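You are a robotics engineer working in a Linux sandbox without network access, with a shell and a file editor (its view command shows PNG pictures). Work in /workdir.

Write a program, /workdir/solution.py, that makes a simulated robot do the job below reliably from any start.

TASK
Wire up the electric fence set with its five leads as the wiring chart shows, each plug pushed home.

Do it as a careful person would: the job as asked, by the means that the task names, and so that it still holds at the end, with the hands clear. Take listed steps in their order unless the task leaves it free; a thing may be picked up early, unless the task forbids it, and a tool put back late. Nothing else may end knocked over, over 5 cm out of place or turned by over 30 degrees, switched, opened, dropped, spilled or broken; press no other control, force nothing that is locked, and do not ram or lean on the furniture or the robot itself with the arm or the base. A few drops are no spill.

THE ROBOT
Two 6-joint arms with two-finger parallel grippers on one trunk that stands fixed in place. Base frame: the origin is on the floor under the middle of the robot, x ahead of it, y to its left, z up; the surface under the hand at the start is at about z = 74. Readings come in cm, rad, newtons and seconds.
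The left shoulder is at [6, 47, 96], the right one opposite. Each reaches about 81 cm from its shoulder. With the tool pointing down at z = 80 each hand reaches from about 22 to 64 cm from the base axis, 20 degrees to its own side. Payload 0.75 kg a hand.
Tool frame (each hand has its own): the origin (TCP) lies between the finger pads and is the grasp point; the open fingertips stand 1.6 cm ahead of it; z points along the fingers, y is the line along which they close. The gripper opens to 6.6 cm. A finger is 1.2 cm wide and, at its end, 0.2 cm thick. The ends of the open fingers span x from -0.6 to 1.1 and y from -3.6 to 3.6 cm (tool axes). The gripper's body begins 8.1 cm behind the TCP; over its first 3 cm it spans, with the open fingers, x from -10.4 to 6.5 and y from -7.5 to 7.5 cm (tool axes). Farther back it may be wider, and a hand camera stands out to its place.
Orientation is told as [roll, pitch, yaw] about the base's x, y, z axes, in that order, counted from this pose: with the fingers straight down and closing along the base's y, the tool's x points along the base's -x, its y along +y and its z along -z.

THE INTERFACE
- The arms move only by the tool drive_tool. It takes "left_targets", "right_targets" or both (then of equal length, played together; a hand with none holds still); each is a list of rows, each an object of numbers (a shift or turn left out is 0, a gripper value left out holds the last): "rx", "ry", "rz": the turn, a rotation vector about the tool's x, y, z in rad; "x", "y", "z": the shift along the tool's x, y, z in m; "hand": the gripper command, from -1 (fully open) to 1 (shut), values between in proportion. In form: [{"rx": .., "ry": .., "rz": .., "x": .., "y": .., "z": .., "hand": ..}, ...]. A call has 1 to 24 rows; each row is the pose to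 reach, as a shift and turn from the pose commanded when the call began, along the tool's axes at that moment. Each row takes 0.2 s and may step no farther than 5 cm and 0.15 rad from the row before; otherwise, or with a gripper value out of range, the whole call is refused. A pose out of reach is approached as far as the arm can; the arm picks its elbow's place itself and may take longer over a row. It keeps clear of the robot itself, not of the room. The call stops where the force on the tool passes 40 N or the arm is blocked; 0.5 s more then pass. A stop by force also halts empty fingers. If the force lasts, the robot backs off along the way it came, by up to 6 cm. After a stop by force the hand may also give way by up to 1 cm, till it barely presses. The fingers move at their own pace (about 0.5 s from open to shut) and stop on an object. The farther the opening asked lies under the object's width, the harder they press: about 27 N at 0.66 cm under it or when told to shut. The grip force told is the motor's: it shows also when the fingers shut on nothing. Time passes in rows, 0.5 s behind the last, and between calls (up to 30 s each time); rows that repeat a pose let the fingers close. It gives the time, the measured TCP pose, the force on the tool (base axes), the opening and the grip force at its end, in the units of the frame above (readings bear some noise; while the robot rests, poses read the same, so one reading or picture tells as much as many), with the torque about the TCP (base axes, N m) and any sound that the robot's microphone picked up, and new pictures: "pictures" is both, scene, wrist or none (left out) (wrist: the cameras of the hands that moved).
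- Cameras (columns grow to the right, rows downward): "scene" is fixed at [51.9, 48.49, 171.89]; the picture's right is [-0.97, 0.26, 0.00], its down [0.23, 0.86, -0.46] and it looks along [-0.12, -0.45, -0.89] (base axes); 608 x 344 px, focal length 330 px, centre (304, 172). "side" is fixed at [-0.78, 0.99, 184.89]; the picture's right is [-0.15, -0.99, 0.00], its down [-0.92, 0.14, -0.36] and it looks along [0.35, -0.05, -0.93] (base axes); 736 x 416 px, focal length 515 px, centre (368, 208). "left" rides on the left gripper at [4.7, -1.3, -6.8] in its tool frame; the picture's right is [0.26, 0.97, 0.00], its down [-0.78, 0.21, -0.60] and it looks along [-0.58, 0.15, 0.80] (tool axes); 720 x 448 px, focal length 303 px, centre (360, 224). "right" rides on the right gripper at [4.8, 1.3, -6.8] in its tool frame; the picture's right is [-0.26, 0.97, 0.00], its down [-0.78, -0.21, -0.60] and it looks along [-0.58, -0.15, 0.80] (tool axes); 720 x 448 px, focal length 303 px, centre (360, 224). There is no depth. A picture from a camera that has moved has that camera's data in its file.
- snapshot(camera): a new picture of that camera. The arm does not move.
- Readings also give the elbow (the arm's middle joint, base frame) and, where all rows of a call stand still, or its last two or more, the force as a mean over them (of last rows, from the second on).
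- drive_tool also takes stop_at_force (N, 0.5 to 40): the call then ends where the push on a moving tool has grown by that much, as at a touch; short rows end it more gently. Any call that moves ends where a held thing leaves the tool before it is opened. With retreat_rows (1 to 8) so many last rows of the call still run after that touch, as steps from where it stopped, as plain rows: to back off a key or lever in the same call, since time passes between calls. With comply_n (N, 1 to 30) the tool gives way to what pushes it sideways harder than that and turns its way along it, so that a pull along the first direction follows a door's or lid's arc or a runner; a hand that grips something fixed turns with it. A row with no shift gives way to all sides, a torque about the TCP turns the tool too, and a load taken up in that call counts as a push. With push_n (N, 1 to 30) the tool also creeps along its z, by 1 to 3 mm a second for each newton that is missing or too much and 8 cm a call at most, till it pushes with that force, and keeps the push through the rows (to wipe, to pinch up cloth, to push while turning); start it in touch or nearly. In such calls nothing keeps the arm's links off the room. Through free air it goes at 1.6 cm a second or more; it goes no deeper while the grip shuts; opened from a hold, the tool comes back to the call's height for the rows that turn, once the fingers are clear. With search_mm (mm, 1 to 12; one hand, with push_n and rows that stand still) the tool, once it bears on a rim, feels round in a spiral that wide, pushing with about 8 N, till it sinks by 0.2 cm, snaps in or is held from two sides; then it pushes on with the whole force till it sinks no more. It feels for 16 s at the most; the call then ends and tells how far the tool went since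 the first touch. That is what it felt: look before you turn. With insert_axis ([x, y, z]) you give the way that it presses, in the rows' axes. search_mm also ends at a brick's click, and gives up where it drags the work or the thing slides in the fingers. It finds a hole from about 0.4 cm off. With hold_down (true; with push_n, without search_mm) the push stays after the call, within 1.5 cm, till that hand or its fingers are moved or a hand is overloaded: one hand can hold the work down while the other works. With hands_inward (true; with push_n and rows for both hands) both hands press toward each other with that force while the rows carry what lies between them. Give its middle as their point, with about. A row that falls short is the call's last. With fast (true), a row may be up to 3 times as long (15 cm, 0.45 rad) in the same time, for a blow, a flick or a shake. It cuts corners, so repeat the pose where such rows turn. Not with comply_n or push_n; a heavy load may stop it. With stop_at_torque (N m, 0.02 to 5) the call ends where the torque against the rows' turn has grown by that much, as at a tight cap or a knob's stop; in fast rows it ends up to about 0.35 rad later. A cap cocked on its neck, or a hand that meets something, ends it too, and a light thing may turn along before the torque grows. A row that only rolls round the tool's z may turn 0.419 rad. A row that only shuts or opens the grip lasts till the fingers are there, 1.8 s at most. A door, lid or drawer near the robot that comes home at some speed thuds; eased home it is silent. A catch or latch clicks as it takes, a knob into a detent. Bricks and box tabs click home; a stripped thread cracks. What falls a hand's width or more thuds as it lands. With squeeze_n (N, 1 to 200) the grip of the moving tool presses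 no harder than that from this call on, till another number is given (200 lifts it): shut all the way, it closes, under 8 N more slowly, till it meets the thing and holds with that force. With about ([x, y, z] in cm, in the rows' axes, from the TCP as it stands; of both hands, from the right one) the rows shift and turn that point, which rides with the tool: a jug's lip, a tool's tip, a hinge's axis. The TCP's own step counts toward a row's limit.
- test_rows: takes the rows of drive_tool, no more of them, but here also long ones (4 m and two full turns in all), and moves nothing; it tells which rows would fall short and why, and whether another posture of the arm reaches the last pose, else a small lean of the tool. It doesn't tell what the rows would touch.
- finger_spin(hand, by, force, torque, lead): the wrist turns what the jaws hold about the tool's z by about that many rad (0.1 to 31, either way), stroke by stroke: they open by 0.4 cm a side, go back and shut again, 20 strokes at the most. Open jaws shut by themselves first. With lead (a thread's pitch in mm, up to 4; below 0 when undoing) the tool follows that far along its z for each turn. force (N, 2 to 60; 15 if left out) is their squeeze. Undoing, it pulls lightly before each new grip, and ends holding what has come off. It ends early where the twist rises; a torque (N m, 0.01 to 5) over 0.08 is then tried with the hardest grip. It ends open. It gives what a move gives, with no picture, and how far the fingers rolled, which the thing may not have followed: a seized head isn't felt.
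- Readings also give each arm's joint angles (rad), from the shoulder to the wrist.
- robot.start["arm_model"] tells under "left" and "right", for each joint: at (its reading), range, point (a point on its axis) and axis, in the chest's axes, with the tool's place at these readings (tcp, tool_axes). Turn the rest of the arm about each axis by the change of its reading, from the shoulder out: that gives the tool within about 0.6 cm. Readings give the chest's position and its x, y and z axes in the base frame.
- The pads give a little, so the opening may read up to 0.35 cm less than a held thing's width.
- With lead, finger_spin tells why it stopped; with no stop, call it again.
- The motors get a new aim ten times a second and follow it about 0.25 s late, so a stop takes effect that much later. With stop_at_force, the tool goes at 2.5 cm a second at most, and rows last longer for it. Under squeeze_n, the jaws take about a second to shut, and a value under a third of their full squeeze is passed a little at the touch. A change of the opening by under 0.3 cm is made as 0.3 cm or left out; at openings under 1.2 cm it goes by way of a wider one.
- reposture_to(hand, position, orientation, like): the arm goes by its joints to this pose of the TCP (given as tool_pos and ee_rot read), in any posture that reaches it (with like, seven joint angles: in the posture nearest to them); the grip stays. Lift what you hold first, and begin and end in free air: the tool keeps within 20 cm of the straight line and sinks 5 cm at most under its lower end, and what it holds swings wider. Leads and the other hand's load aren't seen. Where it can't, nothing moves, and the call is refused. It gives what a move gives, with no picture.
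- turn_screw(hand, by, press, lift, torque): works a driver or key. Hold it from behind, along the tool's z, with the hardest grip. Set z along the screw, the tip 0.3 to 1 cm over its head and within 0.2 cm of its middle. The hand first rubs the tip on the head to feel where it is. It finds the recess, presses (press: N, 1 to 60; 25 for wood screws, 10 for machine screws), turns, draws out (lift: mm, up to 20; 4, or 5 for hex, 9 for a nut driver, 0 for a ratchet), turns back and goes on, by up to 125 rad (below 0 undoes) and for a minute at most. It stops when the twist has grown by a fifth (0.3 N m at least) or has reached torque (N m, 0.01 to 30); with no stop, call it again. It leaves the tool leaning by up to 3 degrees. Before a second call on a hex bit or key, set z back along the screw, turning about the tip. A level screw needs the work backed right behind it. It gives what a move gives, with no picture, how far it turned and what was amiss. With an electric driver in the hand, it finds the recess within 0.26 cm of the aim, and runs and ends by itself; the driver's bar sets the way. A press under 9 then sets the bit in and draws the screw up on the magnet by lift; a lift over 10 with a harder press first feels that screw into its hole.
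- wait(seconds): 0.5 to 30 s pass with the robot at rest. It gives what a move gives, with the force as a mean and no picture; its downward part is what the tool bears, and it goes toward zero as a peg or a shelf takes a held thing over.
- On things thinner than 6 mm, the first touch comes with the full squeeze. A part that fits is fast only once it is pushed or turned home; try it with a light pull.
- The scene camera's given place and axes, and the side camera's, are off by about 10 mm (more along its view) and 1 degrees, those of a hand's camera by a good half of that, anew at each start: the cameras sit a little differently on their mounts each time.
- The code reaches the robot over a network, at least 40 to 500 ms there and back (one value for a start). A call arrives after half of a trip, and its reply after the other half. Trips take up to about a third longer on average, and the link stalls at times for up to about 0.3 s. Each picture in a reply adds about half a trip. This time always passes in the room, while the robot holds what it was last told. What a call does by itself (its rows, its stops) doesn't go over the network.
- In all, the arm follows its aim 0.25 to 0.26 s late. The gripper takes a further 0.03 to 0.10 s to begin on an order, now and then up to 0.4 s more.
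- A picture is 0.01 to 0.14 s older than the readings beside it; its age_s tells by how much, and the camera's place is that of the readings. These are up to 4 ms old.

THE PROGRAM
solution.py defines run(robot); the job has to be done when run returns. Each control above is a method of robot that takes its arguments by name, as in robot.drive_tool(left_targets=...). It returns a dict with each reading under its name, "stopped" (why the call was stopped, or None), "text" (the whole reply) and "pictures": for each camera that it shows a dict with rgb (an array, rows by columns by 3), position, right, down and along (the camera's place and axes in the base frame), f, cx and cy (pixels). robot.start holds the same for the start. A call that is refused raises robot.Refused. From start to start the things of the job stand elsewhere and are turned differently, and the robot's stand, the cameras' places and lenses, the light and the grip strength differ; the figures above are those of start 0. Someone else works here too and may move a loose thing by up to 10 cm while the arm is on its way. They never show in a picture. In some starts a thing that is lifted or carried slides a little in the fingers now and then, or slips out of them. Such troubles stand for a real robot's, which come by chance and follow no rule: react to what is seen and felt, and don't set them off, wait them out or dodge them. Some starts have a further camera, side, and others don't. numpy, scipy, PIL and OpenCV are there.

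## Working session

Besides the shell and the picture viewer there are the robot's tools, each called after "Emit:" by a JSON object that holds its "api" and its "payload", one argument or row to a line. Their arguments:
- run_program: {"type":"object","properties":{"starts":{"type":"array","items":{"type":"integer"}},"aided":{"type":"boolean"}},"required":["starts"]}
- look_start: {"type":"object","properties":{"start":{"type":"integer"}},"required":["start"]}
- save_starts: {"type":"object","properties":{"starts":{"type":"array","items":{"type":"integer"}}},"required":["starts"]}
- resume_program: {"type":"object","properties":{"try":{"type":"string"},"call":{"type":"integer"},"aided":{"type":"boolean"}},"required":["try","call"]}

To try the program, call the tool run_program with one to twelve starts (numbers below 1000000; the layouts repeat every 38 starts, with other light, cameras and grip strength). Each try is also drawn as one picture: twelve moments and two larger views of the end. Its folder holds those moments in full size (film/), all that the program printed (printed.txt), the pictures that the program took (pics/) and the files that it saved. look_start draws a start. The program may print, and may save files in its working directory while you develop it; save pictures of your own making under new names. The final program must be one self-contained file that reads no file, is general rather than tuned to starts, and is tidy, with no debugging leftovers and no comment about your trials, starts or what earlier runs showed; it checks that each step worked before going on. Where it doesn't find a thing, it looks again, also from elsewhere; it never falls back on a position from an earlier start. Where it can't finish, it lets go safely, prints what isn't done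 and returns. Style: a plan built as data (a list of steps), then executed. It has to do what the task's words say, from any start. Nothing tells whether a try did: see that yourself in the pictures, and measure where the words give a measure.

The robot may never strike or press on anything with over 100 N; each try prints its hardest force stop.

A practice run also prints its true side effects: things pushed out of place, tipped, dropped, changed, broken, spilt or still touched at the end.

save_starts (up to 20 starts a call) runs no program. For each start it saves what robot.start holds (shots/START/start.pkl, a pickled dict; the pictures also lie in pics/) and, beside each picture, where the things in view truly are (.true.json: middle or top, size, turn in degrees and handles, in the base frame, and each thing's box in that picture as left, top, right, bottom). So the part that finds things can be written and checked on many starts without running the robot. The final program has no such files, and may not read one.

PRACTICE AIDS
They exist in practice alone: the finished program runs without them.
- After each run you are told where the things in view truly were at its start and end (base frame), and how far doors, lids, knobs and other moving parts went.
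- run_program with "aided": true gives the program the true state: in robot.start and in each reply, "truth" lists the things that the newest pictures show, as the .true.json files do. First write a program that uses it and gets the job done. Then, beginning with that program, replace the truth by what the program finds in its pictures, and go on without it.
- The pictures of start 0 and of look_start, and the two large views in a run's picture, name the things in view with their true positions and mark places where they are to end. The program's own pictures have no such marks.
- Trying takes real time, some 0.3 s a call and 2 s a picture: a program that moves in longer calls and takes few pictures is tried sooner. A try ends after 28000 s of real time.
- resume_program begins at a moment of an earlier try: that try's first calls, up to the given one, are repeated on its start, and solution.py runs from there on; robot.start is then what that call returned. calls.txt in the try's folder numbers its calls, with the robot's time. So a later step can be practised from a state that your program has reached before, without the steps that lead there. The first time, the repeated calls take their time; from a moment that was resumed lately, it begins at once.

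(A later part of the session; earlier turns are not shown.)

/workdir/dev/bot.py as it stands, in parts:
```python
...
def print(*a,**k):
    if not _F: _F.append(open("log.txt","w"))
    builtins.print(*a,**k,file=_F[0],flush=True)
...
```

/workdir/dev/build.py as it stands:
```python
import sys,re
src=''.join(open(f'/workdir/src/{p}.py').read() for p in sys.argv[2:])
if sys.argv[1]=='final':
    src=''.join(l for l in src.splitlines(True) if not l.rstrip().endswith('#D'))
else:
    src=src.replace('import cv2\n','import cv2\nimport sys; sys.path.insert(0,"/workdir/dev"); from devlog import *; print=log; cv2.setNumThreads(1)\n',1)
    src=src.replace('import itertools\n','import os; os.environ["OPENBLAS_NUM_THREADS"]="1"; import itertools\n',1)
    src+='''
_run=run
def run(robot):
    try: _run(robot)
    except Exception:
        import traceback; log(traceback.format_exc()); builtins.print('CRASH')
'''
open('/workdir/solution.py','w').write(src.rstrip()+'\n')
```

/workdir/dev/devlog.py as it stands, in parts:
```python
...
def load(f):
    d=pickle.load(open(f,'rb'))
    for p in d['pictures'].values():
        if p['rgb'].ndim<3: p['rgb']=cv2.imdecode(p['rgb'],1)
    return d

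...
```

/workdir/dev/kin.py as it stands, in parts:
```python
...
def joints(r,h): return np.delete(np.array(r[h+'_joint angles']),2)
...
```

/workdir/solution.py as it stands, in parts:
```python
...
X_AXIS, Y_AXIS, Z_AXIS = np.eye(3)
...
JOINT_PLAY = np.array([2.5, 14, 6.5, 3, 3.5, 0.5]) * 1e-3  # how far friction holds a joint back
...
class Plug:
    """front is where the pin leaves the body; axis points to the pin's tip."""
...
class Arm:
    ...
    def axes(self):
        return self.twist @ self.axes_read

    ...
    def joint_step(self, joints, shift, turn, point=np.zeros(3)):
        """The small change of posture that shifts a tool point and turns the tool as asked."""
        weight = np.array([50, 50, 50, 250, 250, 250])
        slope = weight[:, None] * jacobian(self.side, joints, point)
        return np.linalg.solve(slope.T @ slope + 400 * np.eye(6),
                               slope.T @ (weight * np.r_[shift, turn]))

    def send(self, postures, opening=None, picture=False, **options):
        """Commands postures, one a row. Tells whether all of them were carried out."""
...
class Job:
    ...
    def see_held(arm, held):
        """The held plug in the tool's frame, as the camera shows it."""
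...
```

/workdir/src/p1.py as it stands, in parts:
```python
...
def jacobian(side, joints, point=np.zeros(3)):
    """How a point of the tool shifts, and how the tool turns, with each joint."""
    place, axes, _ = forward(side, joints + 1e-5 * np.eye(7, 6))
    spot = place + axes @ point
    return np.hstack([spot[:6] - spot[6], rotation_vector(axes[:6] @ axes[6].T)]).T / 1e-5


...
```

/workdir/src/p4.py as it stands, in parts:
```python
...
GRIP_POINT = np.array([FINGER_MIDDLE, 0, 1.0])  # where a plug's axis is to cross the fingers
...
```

```bash
cd /workdir; awk '/^  \[337\]/,/^  \[368\]/' runs/024_start2/log.txt | grep -v candidate | cut -c1-220
```

```text
  [337] t=529 l n=14 p=[ 33.11  10.4  104.34] e=[-0.25  0.19 -0.52] F=[ 0  0 -4] w=1.26 q=[0.91 0.38 1.1  0.06 1.72 0.6 ] PIC  
found blue [(array([38.81, 22.35, 74.56]), array([-0.77,  0.63, -0.07]), np.float64(0.9))] expected []
   truth [('blu', [38.1, 23.0, 74.7], -92.0, 82), ('blu', [50.0, 1.0, 80.6], 76.0, 1)]
plug in blue BATERIA 12 V left [38.81 22.35 74.56]
  [338] t=532 l n=9 p=[40.79 27.03 88.73] e=[ 0.19 -0.47  1.52] F=[2 0 2] w=1.26 q=[ 0.32  0.36  1.74  0.45  1.23 -0.2 ] PIC  
   size up [39.63 21.66 74.44] [-0.73  0.69 -0.06] -> [-0.73  0.66 -0.17] planes 0.82
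   sized [39.64 21.65 74.45] [-0.73  0.66 -0.17] 0.62
   truth [('blu', [38.1, 23.0, 74.7], -92.0, 82), ('blu', [50.0, 1.0, 80.6], 76.0, 1)]
grasp [80.  0.] cost 3.0
  [339] t=534 l n=7 p=[39.46 21.4  80.52] e=[ 0.09 -0.36  0.83] F=[1 0 2] w=2.76 q=[ 0.64  0.49  1.77  0.03  0.9  -0.15] PIC  
   refind [38.93 22.27 74.66] [-0.73  0.66 -0.18] moved [-0.7   0.62  0.21] 0.63 2
  [340] t=536 l n=4 p=[38.8  22.21 77.32] e=[ 0.33 -0.61  0.61] F=[ 2 -1  2] w=2.76 q=[ 0.64  0.53  1.85  0.03  0.76 -0.16] PIC  
   refind [38.88 22.31 74.76] [-0.73  0.66 -0.18] moved [-0.05  0.04  0.1 ] 0.57 2
  [341] t=538 l n=2 p=[38.83 22.48 76.16] e=[-0.14  0.16  0.28] F=[-4  3  3] w=2.76 q=[ 0.63  0.56  1.84  0.03  0.75 -0.17]   
  [342] t=538 l n=1 p=[38.86 22.48 75.82] e=[0.   0.27 0.29] F=[-4  3  3] w=2.76 q=[ 0.63  0.57  1.84  0.03  0.75 -0.17]   
  [343] t=539 l n=1 p=[38.95 22.43 75.63] e=[0.16 0.16 0.36] F=[-4  4  3] w=2.76 q=[ 0.63  0.57  1.84  0.03  0.74 -0.17]   
   sunk, miss [0.14 0.13 0.11] up -0.08 Fz 3.0
  [344] t=540 l n=1 p=[38.97 22.42 75.63] e=[ 0.02 -0.01  0.  ] F=[-3  3  0] w=2.76 q=[ 0.63  0.57  1.84  0.03  0.74 -0.17]   
  [345] t=541 l n=4 p=[39.01 22.44 75.65] e=[0.06 0.01 0.02] F=[-1  2  0] w=1.26 q=[ 0.63  0.57  1.84  0.02  0.74 -0.16]   stops so far: 1, the hardest at 40 N
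  [346] t=543 l n=5 p=[39.06 22.39 78.69] e=[-0.26  0.24 -1.18] F=[-1  1 -3] w=1.26 q=[ 0.63  0.51  1.83  0.03  0.83 -0.16] PIC  
   held [ 1.28 -0.01  1.1 ] back 1.04 depth 0.95 angle 81.8 skew -0.3 tip [ 4.24 -0.03  1.52] 0.49
spot [38.57 19.39 74.69] [0.17 0.98 0.  ] cost 2.3
  [347] t=546 l n=11 p=[38.27 15.16 78.77] e=[0.56 0.14 0.87] F=[-4  6  2] w=1.26 q=[ 0.97  0.89  1.23 -0.45  1.51 -0.67]   
  [348] t=547 l n=2 p=[38.32 15.11 78.84] e=[ 0.24 -0.04  0.57] F=[0 3 1] w=1.32 q=[ 0.98  0.89  1.22 -0.46  1.51 -0.67]   stops so far: 1, the hardest at 40 N
  [349] t=549 l n=5 p=[38.42 17.28 76.5 ] e=[ 0.   -0.18 -0.34] F=[ 4 -6 -2] w=1.32 q=[ 0.95  0.89  1.32 -0.48  1.42 -0.67]   
  [350] t=550 l n=2 p=[38.43 17.61 75.5 ] e=[ 0.45 -0.28  0.9 ] F=[-1  1  3] w=1.36 q=[ 0.94  0.91  1.32 -0.47  1.41 -0.65]   
  [351] t=550 l n=1 p=[38.39 17.63 75.3 ] e=[0.19 0.19 0.56] F=[-4  7  5] w=1.34 q=[ 0.94  0.91  1.32 -0.47  1.41 -0.65]   
  [352] t=551 l n=1 p=[38.43 17.56 75.31] e=[0.26 0.11 0.77] F=[-5 11  9] w=1.32 q=[ 0.94  0.91  1.32 -0.47  1.41 -0.65]   
  [353] t=552 l n=1 p=[38.44 17.54 75.3 ] e=[ 0.34 -0.01  0.82] F=[-7 11 11] w=1.34 q=[ 0.94  0.92  1.32 -0.47  1.41 -0.65]   
   sunk, miss [ 0.43  0.19 -0.36] up 0.55 Fz 11.3
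  [354] t=553 l n=1 p=[38.44 17.51 75.31] e=[ 0.   -0.03  0.01] F=[-2  3  7] w=1.32 q=[ 0.94  0.92  1.31 -0.47  1.41 -0.65]   
  [355] t=554 l n=3 p=[38.43 17.47 75.29] e=[-0.01 -0.07 -0.01] F=[-2  3  7] w=1.26 q=[ 0.94  0.92  1.31 -0.47  1.41 -0.65]   stops so far: 1, the hardest at 40 N
  [356] t=555 l n=5 p=[38.1  17.37 77.83] e=[-0.26 -0.12 -1.46] F=[ 6 -6 -4] w=1.26 q=[ 0.95  0.86  1.32 -0.46  1.46 -0.66] PIC  
   held [ 1.18 -0.04  1.37] back 1.01 depth 0.97 angle 66.4 skew 0.2 tip [ 3.92 -0.03  2.57] 0.74
spot [35.57 17.37 74.69] [0.17 0.98 0.  ] cost 2.0
  [357] t=557 l n=3 p=[34.61 12.79 78.74] e=[ 0.   -0.19  0.88] F=[-5  7  1] w=1.26 q=[ 1.05  0.89  1.22 -0.41  1.54 -0.62]   
  [358] t=558 l n=2 p=[34.52 12.71 78.75] e=[-0.11 -0.22  0.48] F=[-4  8  1] w=1.32 q=[ 1.05  0.89  1.22 -0.4   1.55 -0.62]   stops so far: 1, the hardest at 40 N
  [359] t=560 l n=6 p=[35.05 15.32 76.15] e=[-0.37 -0.11 -0.68] F=[ 4 -6 -4] w=1.32 q=[ 1.02  0.89  1.33 -0.43  1.44 -0.61]   
  [360] t=561 l n=2 p=[35.36 15.34 75.62] e=[ 0.   -0.19  0.78] F=[-2  4  2] w=1.32 q=[ 1.02  0.9   1.32 -0.43  1.43 -0.6 ]   
  [361] t=562 l n=1 p=[35.42 15.28 75.48] e=[ 0.28 -0.55  0.77] F=[ 1 -2  2] w=1.32 q=[ 1.02  0.91  1.32 -0.43  1.42 -0.6 ]   
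  [362] t=562 l n=1 p=[35.37 15.31 75.35] e=[ 0.32 -0.38  0.77] F=[ 0 -1  3] w=1.32 q=[ 1.02  0.91  1.32 -0.43  1.42 -0.6 ]   
  [363] t=563 l n=1 p=[35.37 15.31 75.32] e=[ 0.34 -0.4   0.87] F=[ 3 -7  9] w=1.32 q=[ 1.02  0.91  1.32 -0.43  1.42 -0.6 ]   
  [364] t=564 l n=1 p=[35.37 15.31 75.32] e=[ 0.37 -0.42  0.93] F=[ 2 -8 13] w=1.32 q=[ 1.02  0.91  1.33 -0.44  1.42 -0.6 ]   
   sunk, miss [ 0.27  0.16 -0.51] up 0.57 Fz 13.3
  [365] t=564 l n=1 p=[35.36 15.31 75.32] e=[-0.01 -0.    0.  ] F=[ 2 -7  9] w=1.32 q=[ 1.02  0.91  1.33 -0.44  1.42 -0.6 ]   
  [366] t=566 l n=3 p=[35.33 15.32 75.33] e=[-0.04  0.01  0.01] F=[-1 -1  8] w=1.26 q=[ 1.02  0.91  1.33 -0.44  1.42 -0.59]   stops so far: 1, the hardest at 40 N
  [367] t=567 l n=5 p=[35.06 15.69 77.81] e=[-0.26  0.29 -1.52] F=[ 4 -6 -4] w=1.26 q=[ 1.02  0.85  1.35 -0.43  1.47 -0.61] PIC  
   held [ 1.19 -0.04  1.4 ] back 1.03 depth 0.97 angle 65.7 skew 0.3 tip [ 3.92 -0.02  2.62] 0.73
TROUBLE the blue plug does not sit well in the fingers
  [368] t=569 l n=3 p=[34.98 15.84 80.21] e=[-0.09  0.06 -0.61] F=[ 2 -4 -3] w=1.26 q=[ 1.02  0.8   1.36 -0.43  1.51 -0.63]   
```

```bash
cd /workdir; ls runs/024_start2; sed -n 345,357p runs/024_start2/calls.txt | cut -c1-300
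```

```text
calls.txt
d
film
film.png
log.txt
pics
printed.txt
solution.py
345 541.2 s drive_tool
346 542.8 s drive_tool
347 546.2 s drive_tool
348 547.1 s drive_tool
349 548.7 s drive_tool
350 549.6 s drive_tool
351 550.3 s drive_tool
352 551.1 s drive_tool
353 551.8 s drive_tool
354 552.6 s drive_tool
355 553.7 s drive_tool
356 555.2 s drive_tool
357 557.2 s drive_tool
```

```bash
cd /workdir; p(){ awk "/^  \[$2\]/,/^  \[$3\]/" runs/024_start$1/log.txt | grep -v -E "candidate|miss \[" | sed 's/stops so far[^|]*//; s/ q=\[[^]]*\]//' | cut -c1-330; echo; }; p 2 30 39; p 2 289 300; p 7 166 177; p 7 314 325; p 7 559 569; p 35 399 409
```

```text
  [30] t=62 r n=1 p=[ 48.57 -25.53  84.36] e=[0.23 0.1  0.59] F=[1 2 2] w=1.26   
  [31] t=63 r n=1 p=[ 48.52 -25.51  84.16] e=[-0.09 -0.18  0.35] F=[-3 -3  2] w=1.26   
  [32] t=64 r n=1 p=[ 48.58 -25.44  83.97] e=[-0.02 -0.13  0.36] F=[-3 -4  3] w=1.26   
   entry depth 0.47
  [33] t=66 r n=8 p=[ 48.74 -25.41  83.33] e=[ 0.2   0.02 -0.17] F=[-5 -3  8] w=1.26   
   light push depth 1.09
  [34] t=70 r n=15 p=[ 48.65 -25.52  82.12] e=[-0.07 -0.07 -0.71] F=[ 4 -2 19] w=1.26   
   push 24 front over hole [ 1.2  -0.06  7.45] False
  [35] t=72 r n=15 p=[ 48.64 -25.58  81.33] e=[-0.02 -0.06 -0.33] F=[-6 -2  5] w=1.26  stopped in row 6 (right hand): the force on the tool passed its limit at 40 N (the readings are from after the stop); the commanded pose is now the measured one | stopped in row 6 (right hand): the force on the tool passed its limit at 40 N (t
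   push 28 front over hole [ 1.43 -0.61 -0.22] False
  [36] t=74 r n=8 p=[ 48.63 -25.57  81.34] e=[-0.03 -0.01  0.45] F=[-3 -2  4] w=1.26   
  [37] t=76 r n=3 p=[ 48.62 -25.59  81.35] e=[-0.03 -0.03  0.45] F=[1 0 0] w=2.56   
  [38] t=77 r n=3 p=[ 47.12 -25.69  82.08] e=[-0.05 -0.1  -0.97] F=[ 3  3 -5] w=2.56   
  [39] t=78 r n=4 p=[ 42.65 -25.72  84.28] e=[ 0.19 -0.01 -0.25] F=[ 4  3 -5] w=2.56 PIC  

  [289] t=448 l n=1 p=[49.65  6.91 84.51] e=[ 0.08 -0.42  0.73] F=[-1  0  3] w=1.26   
  [290] t=449 l n=1 p=[49.69  6.88 84.3 ] e=[-0.06 -0.09  0.47] F=[-4  6  3] w=1.26   
  [291] t=450 l n=1 p=[49.63  6.88 83.96] e=[0.08 0.04 0.44] F=[-2  4  2] w=1.26   
   entry depth 0.56
  [292] t=452 l n=8 p=[49.67  6.82 83.31] e=[ 0.13 -0.04 -0.18] F=[-5  4  7] w=1.26   
   light push depth 1.20
  [293] t=456 l n=15 p=[49.79  6.99 81.46] e=[ 0.15  0.11 -1.18] F=[-7  7 24] w=1.26   
   push 24 front over hole [ 2.21  0.36 -0.15] False
  [294] t=459 l n=15 p=[49.77  7.03 81.43] e=[-0.01  0.01  0.57] F=[-2  3 31] w=1.28   
   push 28 front over hole [ 2.51  0.55 -0.16] False
  [295] t=461 l n=8 p=[49.75  7.01 81.46] e=[-0.01 -0.04  0.61] F=[ 0 -1 12] w=1.26   
  [296] t=463 l n=3 p=[49.62  6.76 81.5 ] e=[-0.12 -0.27  0.63] F=[ 2 -4 10] w=2.5   
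  [297] t=464 l n=3 p=[48.43  7.72 81.53] e=[ 0.3   0.91 -1.71] F=[ 8 -5  1] w=2.56   
  [298] t=465 l n=3 p=[47.47  6.92 81.69] e=[-0.85  0.44 -1.95] F=[-1  2 -2] w=2.56   
  [299] t=466 l n=2 p=[47.96  6.87 81.85] e=[-0.52  0.28 -1.71] F=[-1  1 -4] w=2.56   
  [300] t=467 l n=4 p=[43.46  6.84 84.13] e=[ 0.16 -0.14 -0.33] F=[ 3 -6 -4] w=2.56 PIC  

  [166] t=254 r n=1 p=[59.8   0.65 85.79] e=[-0.04  0.07  0.7 ] F=[-2 -2  2] w=1.3   
  [167] t=254 r n=1 p=[59.83  0.69 85.39] e=[-0.    0.17  0.62] F=[-4 -6  2] w=1.3   
  [168] t=255 r n=1 p=[59.85  0.68 84.98] e=[0.22 0.17 0.97] F=[0 1 3] w=1.3   
   entry depth 0.77
  [169] t=257 r n=8 p=[59.93  0.72 84.66] e=[0.31 0.13 0.62] F=[-7 -8  8] w=1.3   
   light push depth 1.09
  [170] t=261 r n=15 p=[60.17  0.8  84.54] e=[0.33 0.14 0.82] F=[-3 -4 25] w=1.3   
   push 24 front over hole [ 4.23  2.06 18.21] False
  [171] t=264 r n=15 p=[60.19  0.81 84.52] e=[0.1  0.06 0.88] F=[-3 -8 32] w=1.3   
   push 28 front over hole [ 5.11  2.64 18.3 ] False
  [172] t=266 r n=8 p=[59.81  0.64 82.95] e=[-0.31 -0.12 -0.69] F=[6 1 9] w=1.3   
  [173] t=268 r n=3 p=[59.3   0.75 81.88] e=[-0.43  0.16 -0.22] F=[2 1 6] w=2.59   
  [174] t=269 r n=3 p=[57.73  0.38 81.92] e=[-0.32 -0.09 -2.15] F=[11  8 -1] w=2.59   
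  [175] t=270 r n=3 p=[57.39  0.34 82.07] e=[-1.09  0.03 -2.47] F=[ 3  4 -4] w=2.59   
  [176] t=271 r n=3 p=[57.83  0.41 82.93] e=[-0.65  0.1  -1.6 ] F=[-2 -1 -4] w=2.59   
  [177] t=273 r n=4 p=[54.43 -1.28 86.3 ] e=[ 0.4  -0.3  -0.36] F=[ 6  8 -3] w=2.59 PIC  

  [314] t=500 l n=1 p=[59.11 12.75 84.3 ] e=[-0.08 -0.    0.74] F=[-9  4  5] w=1.26   
  [315] t=501 l n=1 p=[59.12 12.74 84.29] e=[-0.06  0.03  0.76] F=[-9  5  6] w=1.26   
  [316] t=502 l n=1 p=[59.08 12.73 83.71] e=[-0.12 -0.    0.19] F=[-4  2  2] w=1.26   
   entry depth 0.88
  [317] t=504 l n=8 p=[59.17 12.73 83.29] e=[-0.03 -0.   -0.23] F=[ 2 -1  4] w=1.26   
   light push depth 1.30
  [318] t=508 l n=15 p=[59.15 12.8  81.7 ] e=[ 0.07  0.01 -0.78] F=[-6  9 25] w=1.26   
   push 24 front over hole [0.86 0.7  1.24] False
  [319] t=511 l n=15 p=[59.14 12.82 81.61] e=[ 0.07 -0.04  0.66] F=[ 4  4 30] w=1.26   
   push 28 front over hole [1.06 0.7  0.51] False
  [320] t=513 l n=8 p=[59.04 12.69 81.74] e=[-0.03 -0.19  0.87] F=[ 3  2 13] w=1.3   
  [321] t=515 l n=3 p=[58.99 12.97 81.55] e=[0.04 0.22 0.58] F=[-4  7 12] w=2.38   
  [322] t=516 l n=3 p=[57.53 13.35 81.63] e=[-0.13  0.44 -1.99] F=[ 9 -5  0] w=2.59   
  [323] t=517 l n=3 p=[56.99 12.97 81.74] e=[-0.94  0.32 -2.35] F=[ 0  0 -3] w=2.59   
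  [324] t=518 l n=3 p=[57.32 12.86 82.8 ] e=[-0.78 -0.04 -1.28] F=[-1  0 -3] w=2.59   
  [325] t=520 l n=4 p=[53.65 12.62 86.4 ] e=[ 0.4  -0.08 -0.06] F=[ 5 -5 -3] w=2.59 PIC  

  [559] t=863 r n=1 p=[ 59.74 -41.58  86.06] e=[-0.15 -0.24  0.51] F=[-3 -2  4] w=1.3   
  [560] t=864 r n=1 p=[ 59.82 -41.48  85.84] e=[-0.1  -0.13  0.47] F=[-5 -1  2] w=1.26   
  [561] t=864 r n=1 p=[ 59.87 -41.51  85.58] e=[-0.1   0.06  0.43] F=[-6 -1  2] w=1.26   
   entry depth 0.57
  [562] t=866 r n=8 p=[ 60.06 -41.46  85.09] e=[ 0.11  0.13 -0.03] F=[-3  1  8] w=1.26   
   light push depth 1.06
  [563] t=870 r n=15 p=[ 60.21 -41.47  84.99] e=[0.26 0.06 0.59] F=[-8 -2 26] w=1.3   
   push 24 front over hole [ 4.96  0.52 18.95] False
  [564] t=874 r n=15 p=[ 60.22 -41.47  84.94] e=[0.1  0.06 0.61] F=[-8 -3 32] w=1.3   
   push 28 front over hole [ 5.83  0.67 18.77] False
  [565] t=876 r n=8 p=[ 59.74 -41.39  84.03] e=[-0.4   0.13 -0.26] F=[ 0  0 10] w=1.3   
  [566] t=877 r n=3 p=[ 59.5  -41.33  83.3 ] e=[-0.15  0.12 -0.09] F=[0 0 1] w=2.59   
  [567] t=878 r n=3 p=[ 57.83 -41.38  83.65] e=[-0.44 -0.17 -1.79] F=[ 6  1 -4] w=2.59   
  [568] t=879 r n=2 p=[ 58.02 -41.07  84.42] e=[-0.6  -0.27 -1.24] F=[-1 -1 -3] w=2.59   
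  [569] t=881 r n=4 p=[ 54.42 -40.13  87.65] e=[ 0.4   0.05 -0.28] F=[ 5  1 -2] w=2.59 PIC  

  [399] t=783 l n=1 p=[50.19  7.9  84.03] e=[-0.08 -0.14  0.65] F=[-4  5  2] w=1.27   
  [400] t=784 l n=1 p=[50.21  7.89 83.99] e=[ 0.16 -0.38  1.12] F=[-4  3  6] w=1.27   
  [401] t=785 l n=1 p=[50.18  7.94 83.78] e=[ 0.12 -0.32  0.95] F=[-2  1  3] w=1.27   
   entry depth 0.54
  [402] t=788 l n=8 p=[50.25  7.91 83.14] e=[ 0.22 -0.38  0.34] F=[-1  1  8] w=1.27   
   light push depth 1.18
  [403] t=792 l n=15 p=[50.27  8.13 81.36] e=[ 0.08  0.15 -1.05] F=[-5  8 25] w=1.27   heard: snap
   push 24 front over hole [1.51 1.02 0.64] True
  [404] t=794 l n=8 p=[50.23  8.14 81.39] e=[ 0.   -0.05  0.7 ] F=[-2  3 12] w=1.27   
  [405] t=796 l n=3 p=[50.11  7.91 81.39] e=[-0.08 -0.29  0.67] F=[1 0 8] w=2.53   
  [406] t=797 l n=3 p=[48.65  8.39 81.42] e=[-0.03  0.46 -1.86] F=[ 4 -5 -3] w=2.55   
  [407] t=798 l n=2 p=[48.31  7.95 81.95] e=[-0.59  0.35 -1.74] F=[ 0  1 -4] w=2.55   
  [408] t=800 l n=2 p=[48.44  7.83 82.67] e=[-0.62  0.14 -0.96] F=[ 0  0 -4] w=2.55   
  [409] t=802 l n=4 p=[44.4   7.73 85.5 ] e=[ 0.42 -0.16 -0.21] F=[ 4 -6 -3] w=2.55 PIC  
```

```bash
cd /workdir; p(){ awk "/^  \[$2\]/,/^  \[$3\]/" runs/024_start$1/log.txt | grep -v -E "candidate" | sed 's/stops so far[^|]*//' | cut -c1-200; echo; }; p 0 64 116
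```

```text
  [64] t=118 l n=1 p=[40.45 -5.24 75.79] e=[-0.01  0.01  0.01] F=[-2  5  7] w=2.79 q=[0.96 0.97 1.07 0.15 0.7  2.55]   
  [65] t=119 l n=4 p=[40.43 -5.24 75.69] e=[-0.03  0.01 -0.09] F=[0 2 4] w=1.26 q=[0.96 0.98 1.07 0.15 0.7  2.55]   
  [66] t=121 l n=5 p=[40.02 -4.74 76.99] e=[-0.62  0.79 -3.28] F=[ 1 -2 -4] w=1.26 q=[0.96 0.95 1.08 0.14 0.76 2.56] PIC  
   held [1.17 0.04 1.57] back 1.06 depth 1.05 angle 60.2 skew 0.3 tip [3.76 0.06 3.06] 0.61
  [67] t=126 l n=20 p=[43.84  0.88 87.69] e=[ 0.23  0.03 -0.47] F=[ 5 -8 -4] w=1.26 q=[ 1.14  0.73  1.46 -1.38  0.89  2.  ]   
  [68] t=127 l n=4 p=[44.01 -1.04 87.98] e=[0.18 0.17 1.6 ] F=[-3 10  1] w=1.26 q=[ 1.16  0.78  1.35 -1.34  0.92  1.94] PIC  
   held [1.09 0.   1.53] back 0.96 depth 1.07 angle 61.2 skew -0.3 tip [ 3.71 -0.01  2.97] 0.73
   ring [49.39  0.29 79.65] moved [-0.6  -0.49 -0.57] tilt [1.42 0.84] 0.97
  [69] t=130 l n=5 p=[47.05 -0.68 85.49] e=[-0.09  0.12  0.72] F=[-4  8  3] w=1.26 q=[ 1.1   0.86  1.28 -1.36  0.87  1.93] PIC  
   held [1.15 0.   1.54] back 1.03 depth 1.05 angle 61.7 skew -0.4 tip [ 3.78 -0.02  2.96] 0.74
   ring [49.6   0.53 79.8 ] moved [ 0.01  0.12 -0.  ] tilt [-0.1 -0.1] 0.96
  [70] t=131 l n=3 p=[48.79  0.44 85.11] e=[-0.1  -0.2  -0.72] F=[ 4 -8 -1] w=1.26 q=[ 1.06  0.85  1.3  -1.39  0.83  1.95]   
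  [71] t=132 l n=2 p=[48.82  0.51 85.04] e=[-0.1  -0.14 -0.59] F=[ 3 -6 -2] w=1.26 q=[ 1.06  0.85  1.3  -1.4   0.82  1.96] PIC  
   held [ 1.11 -0.01  1.54] back 0.98 depth 1.07 angle 61.5 skew -0.3 tip [ 3.74 -0.03  2.97] 0.73
   ring [49.57  0.57 79.81] moved [-0.03  0.04  0.02] tilt [0.13 0.17] 0.97
   miss [-1.22  1.78 -5.22] held back 0.00
  [72] t=134 l n=1 p=[48.79  0.61 84.92] e=[-0.05 -0.07 -0.62] F=[ 3 -6 -1] w=1.26 q=[ 1.06  0.85  1.31 -1.4   0.82  1.96]   
   miss [-0.92  0.78 -4.02] held back 0.00
  [73] t=135 l n=1 p=[48.77  0.73 84.78] e=[-0.06  0.03 -0.64] F=[ 3 -6 -2] w=1.26 q=[ 1.06  0.85  1.31 -1.41  0.82  1.97]   
   miss [-0.72 -0.44 -2.62] held back 0.00
  [74] t=135 l n=1 p=[48.77  0.74 84.77] e=[ 0.12  0.13 -0.68] F=[ 3 -4 -1] w=1.26 q=[ 1.06  0.85  1.31 -1.41  0.82  1.97]   
   miss [-0.72 -0.59 -2.52] held back 0.00
  [75] t=136 l n=1 p=[48.75  0.74 84.77] e=[ 0.13  0.1  -0.63] F=[ 2 -4 -2] w=1.26 q=[ 1.06  0.85  1.31 -1.41  0.82  1.97]   
   miss [-0.52 -0.59 -2.52] held back 0.00
  [76] t=137 l n=1 p=[48.81  0.64 84.88] e=[0.17 0.01 0.83] F=[-1  3  2] w=1.26 q=[ 1.06  0.86  1.31 -1.42  0.82  1.98]   
   miss [-1.44  0.66 -3.68] held back 0.00
  [77] t=138 l n=1 p=[48.71  0.77 84.64] e=[ 0.25 -0.13  0.94] F=[ 1 -2  1] w=1.26 q=[ 1.06  0.85  1.32 -1.43  0.82  1.99]   
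   miss [-0.44 -0.78 -1.28] held back 0.00
  [78] t=139 l n=1 p=[48.59  0.75 84.56] e=[0.02 0.07 0.56] F=[-2  4  2] w=1.26 q=[ 1.06  0.85  1.32 -1.43  0.82  1.99]   
   miss [ 0.84 -0.81 -0.46] held back 0.00
  [79] t=140 l n=1 p=[48.53  0.69 84.53] e=[-0.03  0.    0.62] F=[-4  6  2] w=1.26 q=[ 1.06  0.86  1.32 -1.43  0.82  1.99]   
   miss [ 1.36 -0.01 -0.18] held back 0.00
  [80] t=140 l n=1 p=[48.51  0.61 84.46] e=[-0.2  -0.13  0.62] F=[-5  6  3] w=1.26 q=[ 1.06  0.86  1.32 -1.43  0.82  1.99]   
   miss [1.56 0.76 0.52] held back 0.00
  [81] t=141 l n=1 p=[48.65  0.63 84.3 ] e=[-0.09 -0.05  0.61] F=[-5  7  3] w=1.26 q=[ 1.06  0.86  1.32 -1.43  0.82  1.99]   
   miss [0.16 0.54 2.12] held back 0.00
  [82] t=142 l n=1 p=[48.68  0.59 84.32] e=[ 0.08 -0.4   1.24] F=[-4  0  4] w=1.26 q=[ 1.06  0.86  1.32 -1.43  0.82  1.99]   
   miss [-0.19  0.74  1.92] held back 0.14
  [83] t=143 l n=1 p=[48.69  0.58 84.31] e=[ 0.09 -0.38  1.21] F=[-4 -1  4] w=1.26 q=[ 1.06  0.86  1.32 -1.44  0.82  1.99]   
   miss [-0.48  0.85  1.98] held back 0.25
  [84] t=144 l n=1 p=[48.69  0.58 84.31] e=[ 0.09 -0.41  1.21] F=[-4  1  6] w=1.26 q=[ 1.06  0.86  1.32 -1.45  0.82  1.99]   
   miss [-0.57  0.81  1.97] held back 0.37
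  [85] t=144 l n=1 p=[48.7   0.58 84.3 ] e=[ 0.11 -0.39  1.21] F=[-3  1  6] w=1.26 q=[ 1.06  0.86  1.32 -1.45  0.82  2.  ]   
   miss [-0.71  0.91  2.06] held back 0.48
   entry depth 0.21
  [86] t=147 l n=8 p=[48.72  0.59 84.31] e=[ 0.09 -0.31  1.08] F=[-5  4 10] w=1.26 q=[ 1.06  0.86  1.33 -1.46  0.81  2.01]   
   light push depth 0.19
  [87] t=148 l n=1 p=[48.72  0.59 84.31] e=[ 0.04 -0.07  0.75] F=[-5  4  9] w=1.26 q=[ 1.06  0.86  1.33 -1.46  0.82  2.01] PIC  
  [88] t=149 l n=2 p=[48.56  0.74 84.04] e=[-0.19  0.01 -1.98] F=[  8 -11  -2] w=1.26 q=[ 1.06  0.86  1.33 -1.46  0.81  2.01]   
  [89] t=150 l n=3 p=[48.29  0.74 84.15] e=[-0.63  0.29 -2.33] F=[ 3 -7 -6] w=1.26 q=[ 1.06  0.85  1.33 -1.42  0.81  1.98]   
  [90] t=151 l n=3 p=[48.88  0.87 85.23] e=[-0.11  0.36 -1.25] F=[-1  1 -4] w=1.26 q=[ 1.05  0.84  1.31 -1.38  0.82  1.9 ]   
  [91] t=152 l n=1 p=[48.97  0.76 85.6 ] e=[ 0.34  0.24 -0.22] F=[ 4 -9 -4] w=1.26 q=[ 1.05  0.84  1.31 -1.4   0.82  1.95]   
  [92] t=153 l n=2 p=[48.91  0.65 85.63] e=[ 0.41 -0.25  1.68] F=[ 2 -4  0] w=1.26 q=[ 1.05  0.84  1.32 -1.42  0.82  1.97] PIC  
   held [1.11 0.01 1.55] back 1.05 depth 0.95 angle 55.2 skew -0.3 tip [ 3.57 -0.    3.25] 0.73
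   ring [49.58  0.61 79.82] moved [-0.    0.03  0.01] tilt [ 0.15 -0.03] 0.73
  [93] t=155 l n=2 p=[48.9   0.82 84.69] e=[-0.29  0.39 -1.63] F=[ 0  0 -4] w=1.26 q=[ 1.03  0.83  1.28 -1.22  0.78  1.78]   
  [94] t=156 l n=2 p=[48.95  0.56 85.12] e=[-0.03  0.22 -1.01] F=[-1  1 -4] w=1.26 q=[ 1.03  0.83  1.26 -1.19  0.79  1.76] PIC  
   held [ 1.07 -0.01  1.56] back 1.01 depth 0.98 angle 54.9 skew -0.2 tip [ 3.52 -0.02  3.28] 0.70
   ring [49.64  0.54 79.94] moved [ 0.05 -0.07  0.12] tilt [-0.34  0.01] 0.89
   miss [ 0.15  0.44 -4.19] held back 0.00
  [95] t=157 l n=1 p=[48.94  0.45 85.12] e=[ 0.26 -0.25  1.22] F=[ 0 -1 -1] w=1.26 q=[ 1.03  0.83  1.26 -1.2   0.78  1.77]   
   miss [ 0.2   2.   -4.21] held back 0.00
  [96] t=158 l n=1 p=[49.    0.52 84.94] e=[-0.07 -0.12 -0.69] F=[  5 -10  -4] w=1.26 q=[ 1.03  0.83  1.27 -1.2   0.77  1.77]   
   miss [-0.31  1.14 -2.39] held back 0.00
  [97] t=159 l n=1 p=[49.    0.53 84.95] e=[-0.04 -0.07 -0.65] F=[ 5 -9 -3] w=1.26 q=[ 1.03  0.83  1.27 -1.21  0.77  1.77]   
   miss [-0.3   1.11 -2.49] held back 0.00
  [98] t=160 l n=1 p=[49.    0.54 84.96] e=[-0.03 -0.06 -0.65] F=[ 5 -8 -4] w=1.26 q=[ 1.03  0.83  1.27 -1.21  0.77  1.77]   
   miss [-0.3   1.01 -2.59] held back 0.00
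  [99] t=160 l n=1 p=[48.97  0.57 84.99] e=[-0.08 -0.05 -0.63] F=[  5 -10  -4] w=1.26 q=[ 1.03  0.83  1.27 -1.21  0.77  1.77]   
   miss [ 0.    0.75 -2.89] held back 0.00
  [100] t=161 l n=1 p=[49.03  0.62 85.06] e=[ 0.12 -0.31  1.29] F=[ 3 -4  0] w=1.26 q=[ 1.03  0.83  1.28 -1.22  0.77  1.78]   
   miss [-0.82  0.48 -3.63] held back 0.00
  [101] t=162 l n=1 p=[48.97  0.66 84.87] e=[ 0.08 -0.29  1.03] F=[ 2 -5 -1] w=1.26 q=[ 1.03  0.83  1.28 -1.22  0.76  1.79]   
   miss [-0.22  0.02 -1.73] held back 0.00
  [102] t=163 l n=1 p=[48.98  0.64 84.88] e=[ 0.1  -0.27  1.17] F=[ 2 -3  1] w=1.26 q=[ 1.03  0.83  1.28 -1.22  0.76  1.79]   
   miss [-0.32  0.17 -1.83] held back 0.00
  [103] t=164 l n=1 p=[48.98  0.67 84.84] e=[ 0.13 -0.25  1.18] F=[ 2 -4  0] w=1.26 q=[ 1.03  0.83  1.28 -1.23  0.76  1.79]   
   miss [-0.42 -0.17 -1.44] held back 0.00
  [104] t=165 l n=1 p=[48.98  0.68 84.83] e=[ 0.13 -0.23  1.19] F=[ 1 -2  1] w=1.26 q=[ 1.03  0.83  1.28 -1.23  0.76  1.79]   
   miss [-0.42 -0.22 -1.34] held back 0.00
  [105] t=165 l n=1 p=[49.    0.66 84.85] e=[ 0.18 -0.21  1.19] F=[ 1 -2  2] w=1.26 q=[ 1.03  0.83  1.28 -1.23  0.76  1.8 ]   
   miss [-0.71  0.12 -1.56] held back 0.00
  [106] t=166 l n=1 p=[48.98  0.62 84.86] e=[ 0.31 -0.16  1.23] F=[ 1 -2  2] w=1.26 q=[ 1.03  0.83  1.29 -1.24  0.76  1.81]   
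   miss [-0.59  0.76 -1.68] held back 0.00
  [107] t=167 l n=1 p=[48.91  0.69 84.69] e=[ 0.09  0.17 -0.83] F=[ 5 -6 -2] w=1.26 q=[ 1.03  0.83  1.29 -1.25  0.76  1.82]   
   miss [-0.02  0.08  0.  ] held back 0.00
  [108] t=168 l n=1 p=[48.84  0.65 84.51] e=[ 0.13 -0.07  0.87] F=[ 1 -2  1] w=1.26 q=[ 1.03  0.83  1.3  -1.26  0.75  1.83]   
   miss [0.6  0.47 1.79] held back 0.00
  [109] t=169 l n=1 p=[48.86  0.63 84.52] e=[-0.14 -0.09  0.8 ] F=[-5  2  3] w=1.26 q=[ 1.03  0.83  1.3  -1.27  0.75  1.83]   
   miss [0.31 0.64 1.68] held back 0.13
  [110] t=170 l n=1 p=[48.85  0.6  84.5 ] e=[ 0.03 -0.4   1.2 ] F=[-2 -1  9] w=1.26 q=[ 1.03  0.83  1.3  -1.27  0.75  1.83]   
   miss [0.21 0.67 1.86] held back 0.23
  [111] t=170 l n=1 p=[48.85  0.6  84.5 ] e=[ 0.05 -0.38  1.22] F=[-2 -1  8] w=1.26 q=[ 1.03  0.83  1.31 -1.28  0.75  1.83]   
   miss [0.17 0.66 1.85] held back 0.35
  [112] t=171 l n=1 p=[48.85  0.59 84.5 ] e=[ 0.05 -0.39  1.22] F=[-3 -2  9] w=1.26 q=[ 1.03  0.83  1.31 -1.28  0.75  1.83]   
   miss [0.07 0.69 1.84] held back 0.47
   entry depth 0.18
  [113] t=173 l n=8 p=[48.86  0.6  84.5 ] e=[ 0.07 -0.32  1.08] F=[-2 -1  9] w=1.26 q=[ 1.03  0.83  1.31 -1.29  0.74  1.84]   
   light push depth 0.18
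  [114] t=174 l n=1 p=[48.86  0.6  84.5 ] e=[ 0.07 -0.08  0.82] F=[-2 -1  9] w=1.26 q=[ 1.03  0.83  1.31 -1.29  0.74  1.84] PIC  
  [115] t=175 l n=2 p=[48.77  0.72 84.34] e=[-0.17  0.23 -2.16] F=[  6 -11  -4] w=1.26 q=[ 1.03  0.83  1.31 -1.27  0.74  1.83]   
  [116] t=176 l n=3 p=[48.73  1.01 84.74] e=[-0.21  0.67 -1.92] F=[ 1 -1 -4] w=1.24 q=[ 1.03  0.82  1.31 -1.23  0.75  1.77]   
```

```bash
cd /workdir; cat > dev/exp.py <<'EOF'
# exp.py RUN N side < body : builds solution.py for a resume at call N
import sys,glob,subprocess
run,n,side=sys.argv[1],int(sys.argv[2]),sys.argv[3]
f=[f for f in sorted(glob.glob(f'/workdir/runs/{run}/d/*.pkl')) if int(f[-8:-4])<=n][-1]
body=''.join('    '+l for l in sys.stdin)
open('/workdir/src/x_exp.py','w').write(f'''

def run(robot):
    job=Job(robot); arm=job.arms["{side}"]; d=load("{f}"); arm.twist=d["twist"]; arm.mount=d["mount"]
    arm.aim=arm.joints+JOINT_PLAY*np.clip(arm.joint_step(arm.joints,-Z_AXIS,np.zeros(3))/0.01,-1,1)
    def say(*a): log(*a); builtins.print(*a)
    def state(*a): say(*a,"t %.1f"%arm.reply["t"],arm.place,arm.force,arm.opening,[l for l in arm.reply["text"].split(chr(10)) if l and not l.startswith(("t:","left_","right_","chest","left joints","right joints","pictures","stops"))])
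    state("begin")
{body}''')
subprocess.run('python /workdir/dev/build.py dev p1 p2 p3 p4 p5 x_exp',shell=True)
EOF
python dev/exp.py 024_start0 86 left <<'EOF'
arm.send([arm.aim]*3,push_n=9,search_mm=3,insert_axis=(-arm.axes[2]).tolist(),picture=True); state("search")
held=job.see_held(arm,Plug(np.array([1.11,0,1.54]),np.array([np.sin(1.0),0,np.cos(1.0)]))); say(held)
EOF
```

```text
(no output)
```

Emit:
{"api": "resume_program", "payload": {
  "try": "024_start0",
  "call": 86,
  "aided": true
}}

```text
start 0: the program ran to its end; ended at 151 s after 1 calls; force stops 0; side effects: fence blue lead b is still touched; picture: runs/025_start0/film.png
truly, at the start (base frame, cm): yellow lead middle [39.0, 19.0, 74.3]; yellow jack plug middle [41.3, 36.5, 74.7], turned 172.0 degrees; yellow jack plug middle [36.7, 1.5, 74.7], turned 172.0 degrees; blue lead middle [43.2, 21.0, 74.3]; blue jack plug middle [45.6, 38.7, 74.7], turned 174.0 degrees; blue jack plug middle [42.0, 3.4, 74.7], turned 174.0 degrees; black lead middle [29.2, -7.1, 74.3]; black jack plug middle [29.1, 7.1, 74.7], turned -180.0 degrees; black jack plug middle [29.3, -21.3, 74.7], turned -180.0 degrees; red lead middle [25.7, -21.3, 74.3]; red jack plug middle [22.8, -3.8, 74.7], turned -171.0 degrees; red jack plug middle [28.6, -38.7, 74.7], turned -171.0 degrees; green lead middle [42.4, -37.1, 74.3]; green jack plug middle [42.1, -19.4, 74.7], turned -179.0 degrees; green jack plug middle [42.7, -54.8, 74.7], turned -179.0 degrees; wiring chart middle [75.1, -20.2, 87.4], turned -91.0 degrees
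truly, at the end (base frame, cm): yellow lead middle [38.6, 19.0, 74.3]; yellow jack plug middle [41.4, 36.6, 74.7], turned 170.0 degrees; yellow jack plug middle [36.7, 1.5, 74.7], turned 173.0 degrees; blue lead middle [51.0, 8.1, 90.3]; blue jack plug middle [50.0, 17.0, 80.5], turned -83.0 degrees; blue jack plug middle [50.1, 0.9, 82.4], turned -64.0 degrees; black lead middle [29.2, -7.1, 74.3]; black jack plug middle [29.1, 7.1, 74.7], turned -180.0 degrees; black jack plug middle [29.3, -21.3, 74.7], turned -180.0 degrees; red lead middle [25.7, -21.3, 74.3]; red jack plug middle [22.8, -3.8, 74.7], turned -171.0 degrees; red jack plug middle [28.6, -38.7, 74.7], turned -171.0 degrees; green lead middle [42.4, -37.1, 74.3]; green jack plug middle [42.1, -19.4, 74.7], turned -179.0 degrees; green jack plug middle [42.7, -54.8, 74.7], turned -179.0 degrees; wiring chart middle [75.1, -20.2, 87.4], turned -91.0 degrees
begin t 146.7 [48.71  0.56 84.31] [-4.8  4.2  9.7] 1.26 []
search t 150.5 [48.83  0.62 83.32] [-2.6  2.8  4.3] 1.26 ['the left tool went since the first touch: [0.11, 0.03, -0.96]', 'stopped in row 3 (left hand): it sank and bears again, or is held from two sides; the commanded pose is now the measured one']
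Plug(front=array([1.04, 0.04, 1.57]), axis=array([0.89, 0.02, 0.46]), merit=np.float64(0.5645331769834913), seen_from=None)
```

```bash
cd /workdir; awk '/^  \[149\]/,/^  \[168\]/' runs/024_start7/log.txt | grep -E "held|ring|^  \[16[0-8]" | cut -c1-200; python dev/exp.py 024_start7 168 right <<'EOF'
ax=lambda:(-arm.axes[2]).tolist()
arm.send([arm.aim]*3,push_n=9,search_mm=3,insert_axis=ax()); state("search")
arm.send([arm.aim]*15,push_n=24,insert_axis=ax()); state("push")
arm.send([arm.aim]*8,push_n=1,insert_axis=ax()); state("relax")
EOF
```

```text
   held [ 1.73 -0.01  1.99] back 1.78 depth 1.01 angle 56.6 skew -0.1 tip [ 4.23 -0.02  3.64] 0.59
   ring [60.47  0.92 80.21] moved [-0.01 -0.03 -0.04] tilt [ 0.26 -0.01] 0.58
   miss [ -1.32  -2.5  -15.05] held back 0.00
   miss [ -0.85  -2.6  -14.73] held back 0.00
   miss [-0.28 -0.18 -9.82] held back 0.00
   miss [ 0.78  2.03 -4.32] held back 0.00
   miss [ 0.24  1.46 -6.41] held back 0.00
   miss [-1.11 -0.06 -9.64] held back 0.00
  [160] t=249 r n=1 p=[59.86  0.8  86.75] e=[0.29 0.16 1.41] F=[2 1 2] w=1.3 q=[ 0.84  1.01  0.86 -0.85  0.55  1.14]   
   miss [-0.52 -1.66 -9.96] held back 0.00
  [161] t=250 r n=1 p=[59.78  0.65 86.38] e=[-0.18  0.05 -0.99] F=[ 4  6 -2] w=1.3 q=[ 0.84  1.    0.88 -0.87  0.54  1.16]   
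   miss [ 0.1   0.02 -6.27] held back 0.00
  [162] t=250 r n=1 p=[59.73  0.71 86.22] e=[-0.08  0.25  0.98] F=[2 3 1] w=1.3 q=[ 0.83  1.    0.88 -0.88  0.53  1.16]   
   miss [ 0.63 -0.6  -4.67] held back 0.00
  [163] t=251 r n=1 p=[59.73  0.71 86.15] e=[-0.14  0.16  0.85] F=[-3 -2  3] w=1.3 q=[ 0.84  1.01  0.88 -0.88  0.53  1.16]   
   miss [ 0.61 -0.54 -3.97] held back 0.00
  [164] t=252 r n=1 p=[59.72  0.71 86.05] e=[-0.13  0.18  0.88] F=[-2 -2  2] w=1.3 q=[ 0.84  1.01  0.88 -0.88  0.53  1.17]   
   miss [ 0.71 -0.54 -2.97] held back 0.00
  [165] t=253 r n=1 p=[59.82  0.64 86.04] e=[-0.01  0.07  0.8 ] F=[-1 -1  2] w=1.3 q=[ 0.83  1.01  0.88 -0.88  0.53  1.16]   
   miss [-0.29  0.16 -2.87] held back 0.00
  [166] t=254 r n=1 p=[59.8   0.65 85.79] e=[-0.04  0.07  0.7 ] F=[-2 -2  2] w=1.3 q=[ 0.83  1.01  0.88 -0.89  0.53  1.17]   
   miss [-0.11  0.12 -0.37] held back 0.00
  [167] t=254 r n=1 p=[59.83  0.69 85.39] e=[-0.    0.17  0.62] F=[-4 -6  2] w=1.3 q=[ 0.83  1.02  0.88 -0.88  0.52  1.16]   
   miss [-0.26 -0.16  3.65] held back 0.00
  [168] t=255 r n=1 p=[59.85  0.68 84.98] e=[0.22 0.17 0.97] F=[0 1 3] w=1.3 q=[ 0.83  1.02  0.88 -0.89  0.51  1.17]   
```

Emit:
{"api": "resume_program", "payload": {
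  "try": "024_start7",
  "call": 168,
  "aided": true
}}

```text
start 7: the program ran to its end; ended at 266 s after 3 calls; force stops 0; side effects: fence yellow lead b is still touched; picture: runs/026_start7/film.png
truly, at the start (base frame, cm): yellow lead middle [51.5, 10.8, 74.3]; yellow jack plug middle [51.7, 28.5, 74.7], turned 179.0 degrees; yellow jack plug middle [51.2, -6.9, 74.7], turned 179.0 degrees; blue lead middle [44.8, 11.8, 74.3]; blue jack plug middle [46.7, 29.4, 74.7], turned 174.0 degrees; blue jack plug middle [42.8, -5.8, 74.7], turned 174.0 degrees; black lead middle [35.8, -20.8, 74.3]; black jack plug middle [37.2, -6.6, 74.7], turned 174.0 degrees; black jack plug middle [34.4, -34.9, 74.7], turned 174.0 degrees; red lead middle [40.5, -34.9, 74.3]; red jack plug middle [43.7, -17.4, 74.7], turned 170.0 degrees; red jack plug middle [37.3, -52.3, 74.7], turned 170.0 degrees; green lead middle [46.2, -39.2, 74.3]; green jack plug middle [50.4, -22.0, 74.7], turned 166.0 degrees; green jack plug middle [42.1, -56.4, 74.7], turned 166.0 degrees
truly, at the end (base frame, cm): yellow lead middle [59.8, 12.2, 83.8]; yellow jack plug middle [60.0, 22.5, 80.5], turned -139.0 degrees; yellow jack plug middle [60.0, 1.2, 81.5], turned 178.0 degrees; blue lead middle [44.8, 11.8, 74.3]; blue jack plug middle [46.7, 29.4, 74.7], turned 174.0 degrees; blue jack plug middle [42.8, -5.8, 74.7], turned 174.0 degrees; black lead middle [35.8, -20.8, 74.3]; black jack plug middle [37.2, -6.6, 74.7], turned 174.0 degrees; black jack plug middle [34.4, -34.9, 74.7], turned 174.0 degrees; red lead middle [40.5, -34.9, 74.3]; red jack plug middle [43.7, -17.4, 74.7], turned 170.0 degrees; red jack plug middle [37.3, -52.3, 74.7], turned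 170.0 degrees; green lead middle [46.2, -39.2, 74.3]; green jack plug middle [50.4, -22.0, 74.7], turned 166.0 degrees; green jack plug middle [42.1, -56.4, 74.7], turned 166.0 degrees; wiring chart middle [88.3, -17.8, 87.4], turned -94.0 degrees
begin t 255.0 [59.83  0.68 84.99] [-0.3  0.7  2.4] 1.3 []
search t 260.0 [59.84  0.67 83.9 ] [ 0.   0.8 -0.9] 1.3 ['the right tool went since the first touch: [-0.06, -0.04, -0.82]', 'stopped in row 3 (right hand): it sank and bears again, or is held from two sides; the commanded pose is now the measured one']
push t 263.6 [60.9   1.08 82.84] [ -9.9 -11.9  19.8] 1.04 []
relax t 265.7 [60.75  1.   82.82] [15.2 12.6  2.9] 1.04 []
```

```bash
cd /workdir; python dev/exp.py 024_start7 168 right <<'EOF'
ax=lambda:(-arm.axes[2]).tolist()
arm.send([arm.aim]*3,push_n=9,search_mm=3,insert_axis=ax()); state("search")
np.set_printoptions(precision=3)
def rep(n):
    J=jacobian("right",arm.joints); J[:3]/=100
    W=np.r_[arm.force,arm.reply["right_ft_torque"]]
    say(n,"dq",(arm.aim-arm.joints)*1000,"tau",-J.T@W,"p",arm.place,"F",arm.force,arm.opening,"snap" in arm.reply["text"])
rep("0")
q0=arm.joints.copy(); p0=arm.place.copy()
K=np.array([80,80,80,20,20,20.])
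for F in (4,8,8,12,12,16,16,20,20,24,24,28,28):
    J=jacobian("right",arm.joints,GRIP_POINT); J[:3]/=100
    corr=arm.joint_step(arm.joints,(p0-arm.place)*[1,1,0],np.zeros(3))
    arm.send([arm.joints+corr+J.T@np.r_[0,0,-F,0,0,0]/K]); rep(F)
    if "snap" in arm.reply["text"]: break
EOF
```

```text
(no output)
```

Emit:
{"api": "resume_program", "payload": {
  "try": "024_start7",
  "call": 168,
  "aided": true
}}

```text
start 7: the program ran to its end; ended at 264 s after 5 calls; force stops 1, the hardest at 40 N; side effects: fence yellow lead b is still touched; picture: runs/027_start7/film.png
truly, at the start (base frame, cm): yellow lead middle [51.5, 10.8, 74.3]; yellow jack plug middle [51.7, 28.5, 74.7], turned 179.0 degrees; yellow jack plug middle [51.2, -6.9, 74.7], turned 179.0 degrees; blue lead middle [44.8, 11.8, 74.3]; blue jack plug middle [46.7, 29.4, 74.7], turned 174.0 degrees; blue jack plug middle [42.8, -5.8, 74.7], turned 174.0 degrees; black lead middle [35.8, -20.8, 74.3]; black jack plug middle [37.2, -6.6, 74.7], turned 174.0 degrees; black jack plug middle [34.4, -34.9, 74.7], turned 174.0 degrees; red lead middle [40.5, -34.9, 74.3]; red jack plug middle [43.7, -17.4, 74.7], turned 170.0 degrees; red jack plug middle [37.3, -52.3, 74.7], turned 170.0 degrees; green lead middle [46.2, -39.2, 74.3]; green jack plug middle [50.4, -22.0, 74.7], turned 166.0 degrees; green jack plug middle [42.1, -56.4, 74.7], turned 166.0 degrees
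truly, at the end (base frame, cm): yellow lead middle [59.7, 12.2, 83.4]; yellow jack plug middle [60.0, 22.5, 80.5], turned -139.0 degrees; yellow jack plug middle [60.0, 1.2, 80.6], turned 177.0 degrees; blue lead middle [44.8, 11.8, 74.3]; blue jack plug middle [46.7, 29.4, 74.7], turned 174.0 degrees; blue jack plug middle [42.8, -5.8, 74.7], turned 174.0 degrees; black lead middle [35.8, -20.8, 74.3]; black jack plug middle [37.2, -6.6, 74.7], turned 174.0 degrees; black jack plug middle [34.4, -34.9, 74.7], turned 174.0 degrees; red lead middle [40.5, -34.9, 74.3]; red jack plug middle [43.7, -17.4, 74.7], turned 170.0 degrees; red jack plug middle [37.3, -52.3, 74.7], turned 170.0 degrees; green lead middle [46.2, -39.2, 74.3]; green jack plug middle [50.4, -22.0, 74.7], turned 166.0 degrees; green jack plug middle [42.1, -56.4, 74.7], turned 166.0 degrees; wiring chart middle [88.3, -17.8, 87.4], turned -94.0 degrees
begin t 255.0 [59.83  0.68 84.99] [-0.3  0.7  2.4] 1.3 []
search t 260.0 [59.84  0.67 83.9 ] [ 0.   0.8 -0.9] 1.3 ['the right tool went since the first touch: [-0.06, -0.04, -0.82]', 'stopped in row 3 (right hand): it sank and bears again, or is held from two sides; the commanded pose is now the measured one']
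0 dq [0. 0. 0. 0. 0. 0.] tau [-0.581 -0.742 -0.422 -0.164  0.174  0.033] p [59.84  0.67 83.9 ] F [ 0.   0.8 -0.9] 1.3 False
4 dq [-0.557 35.907 21.061 19.536  8.392 -9.309] tau [-0.344  9.051  6.974  1.143  1.916 -0.053] p [59.84  0.62 83.88] F [ 6.9  6.5 10.5] 1.3 False
8 dq [ 1.224 74.572 34.282 26.703 25.488  0.973] tau [-0.111 16.3   12.01   1.986  2.967 -0.067] p [59.76  0.53 83.67] F [10.5  9.1 19.7] 1.3 False
8 dq [ 0.811 79.544 28.352 35.61  27.179 -8.923] tau [-0.067 17.43  13.212  2.072  3.329 -0.137] p [59.74  0.52 83.65] F [13.3 11.7 20.8] 1.3 False
12 dq [0. 0. 0. 0. 0. 0.] tau [-0.448 -1.889 -0.623 -0.211  0.336 -0.025] p [59.01  0.35 81.9 ] F [ 2.   2.5 -3.3] 1.22 True
```

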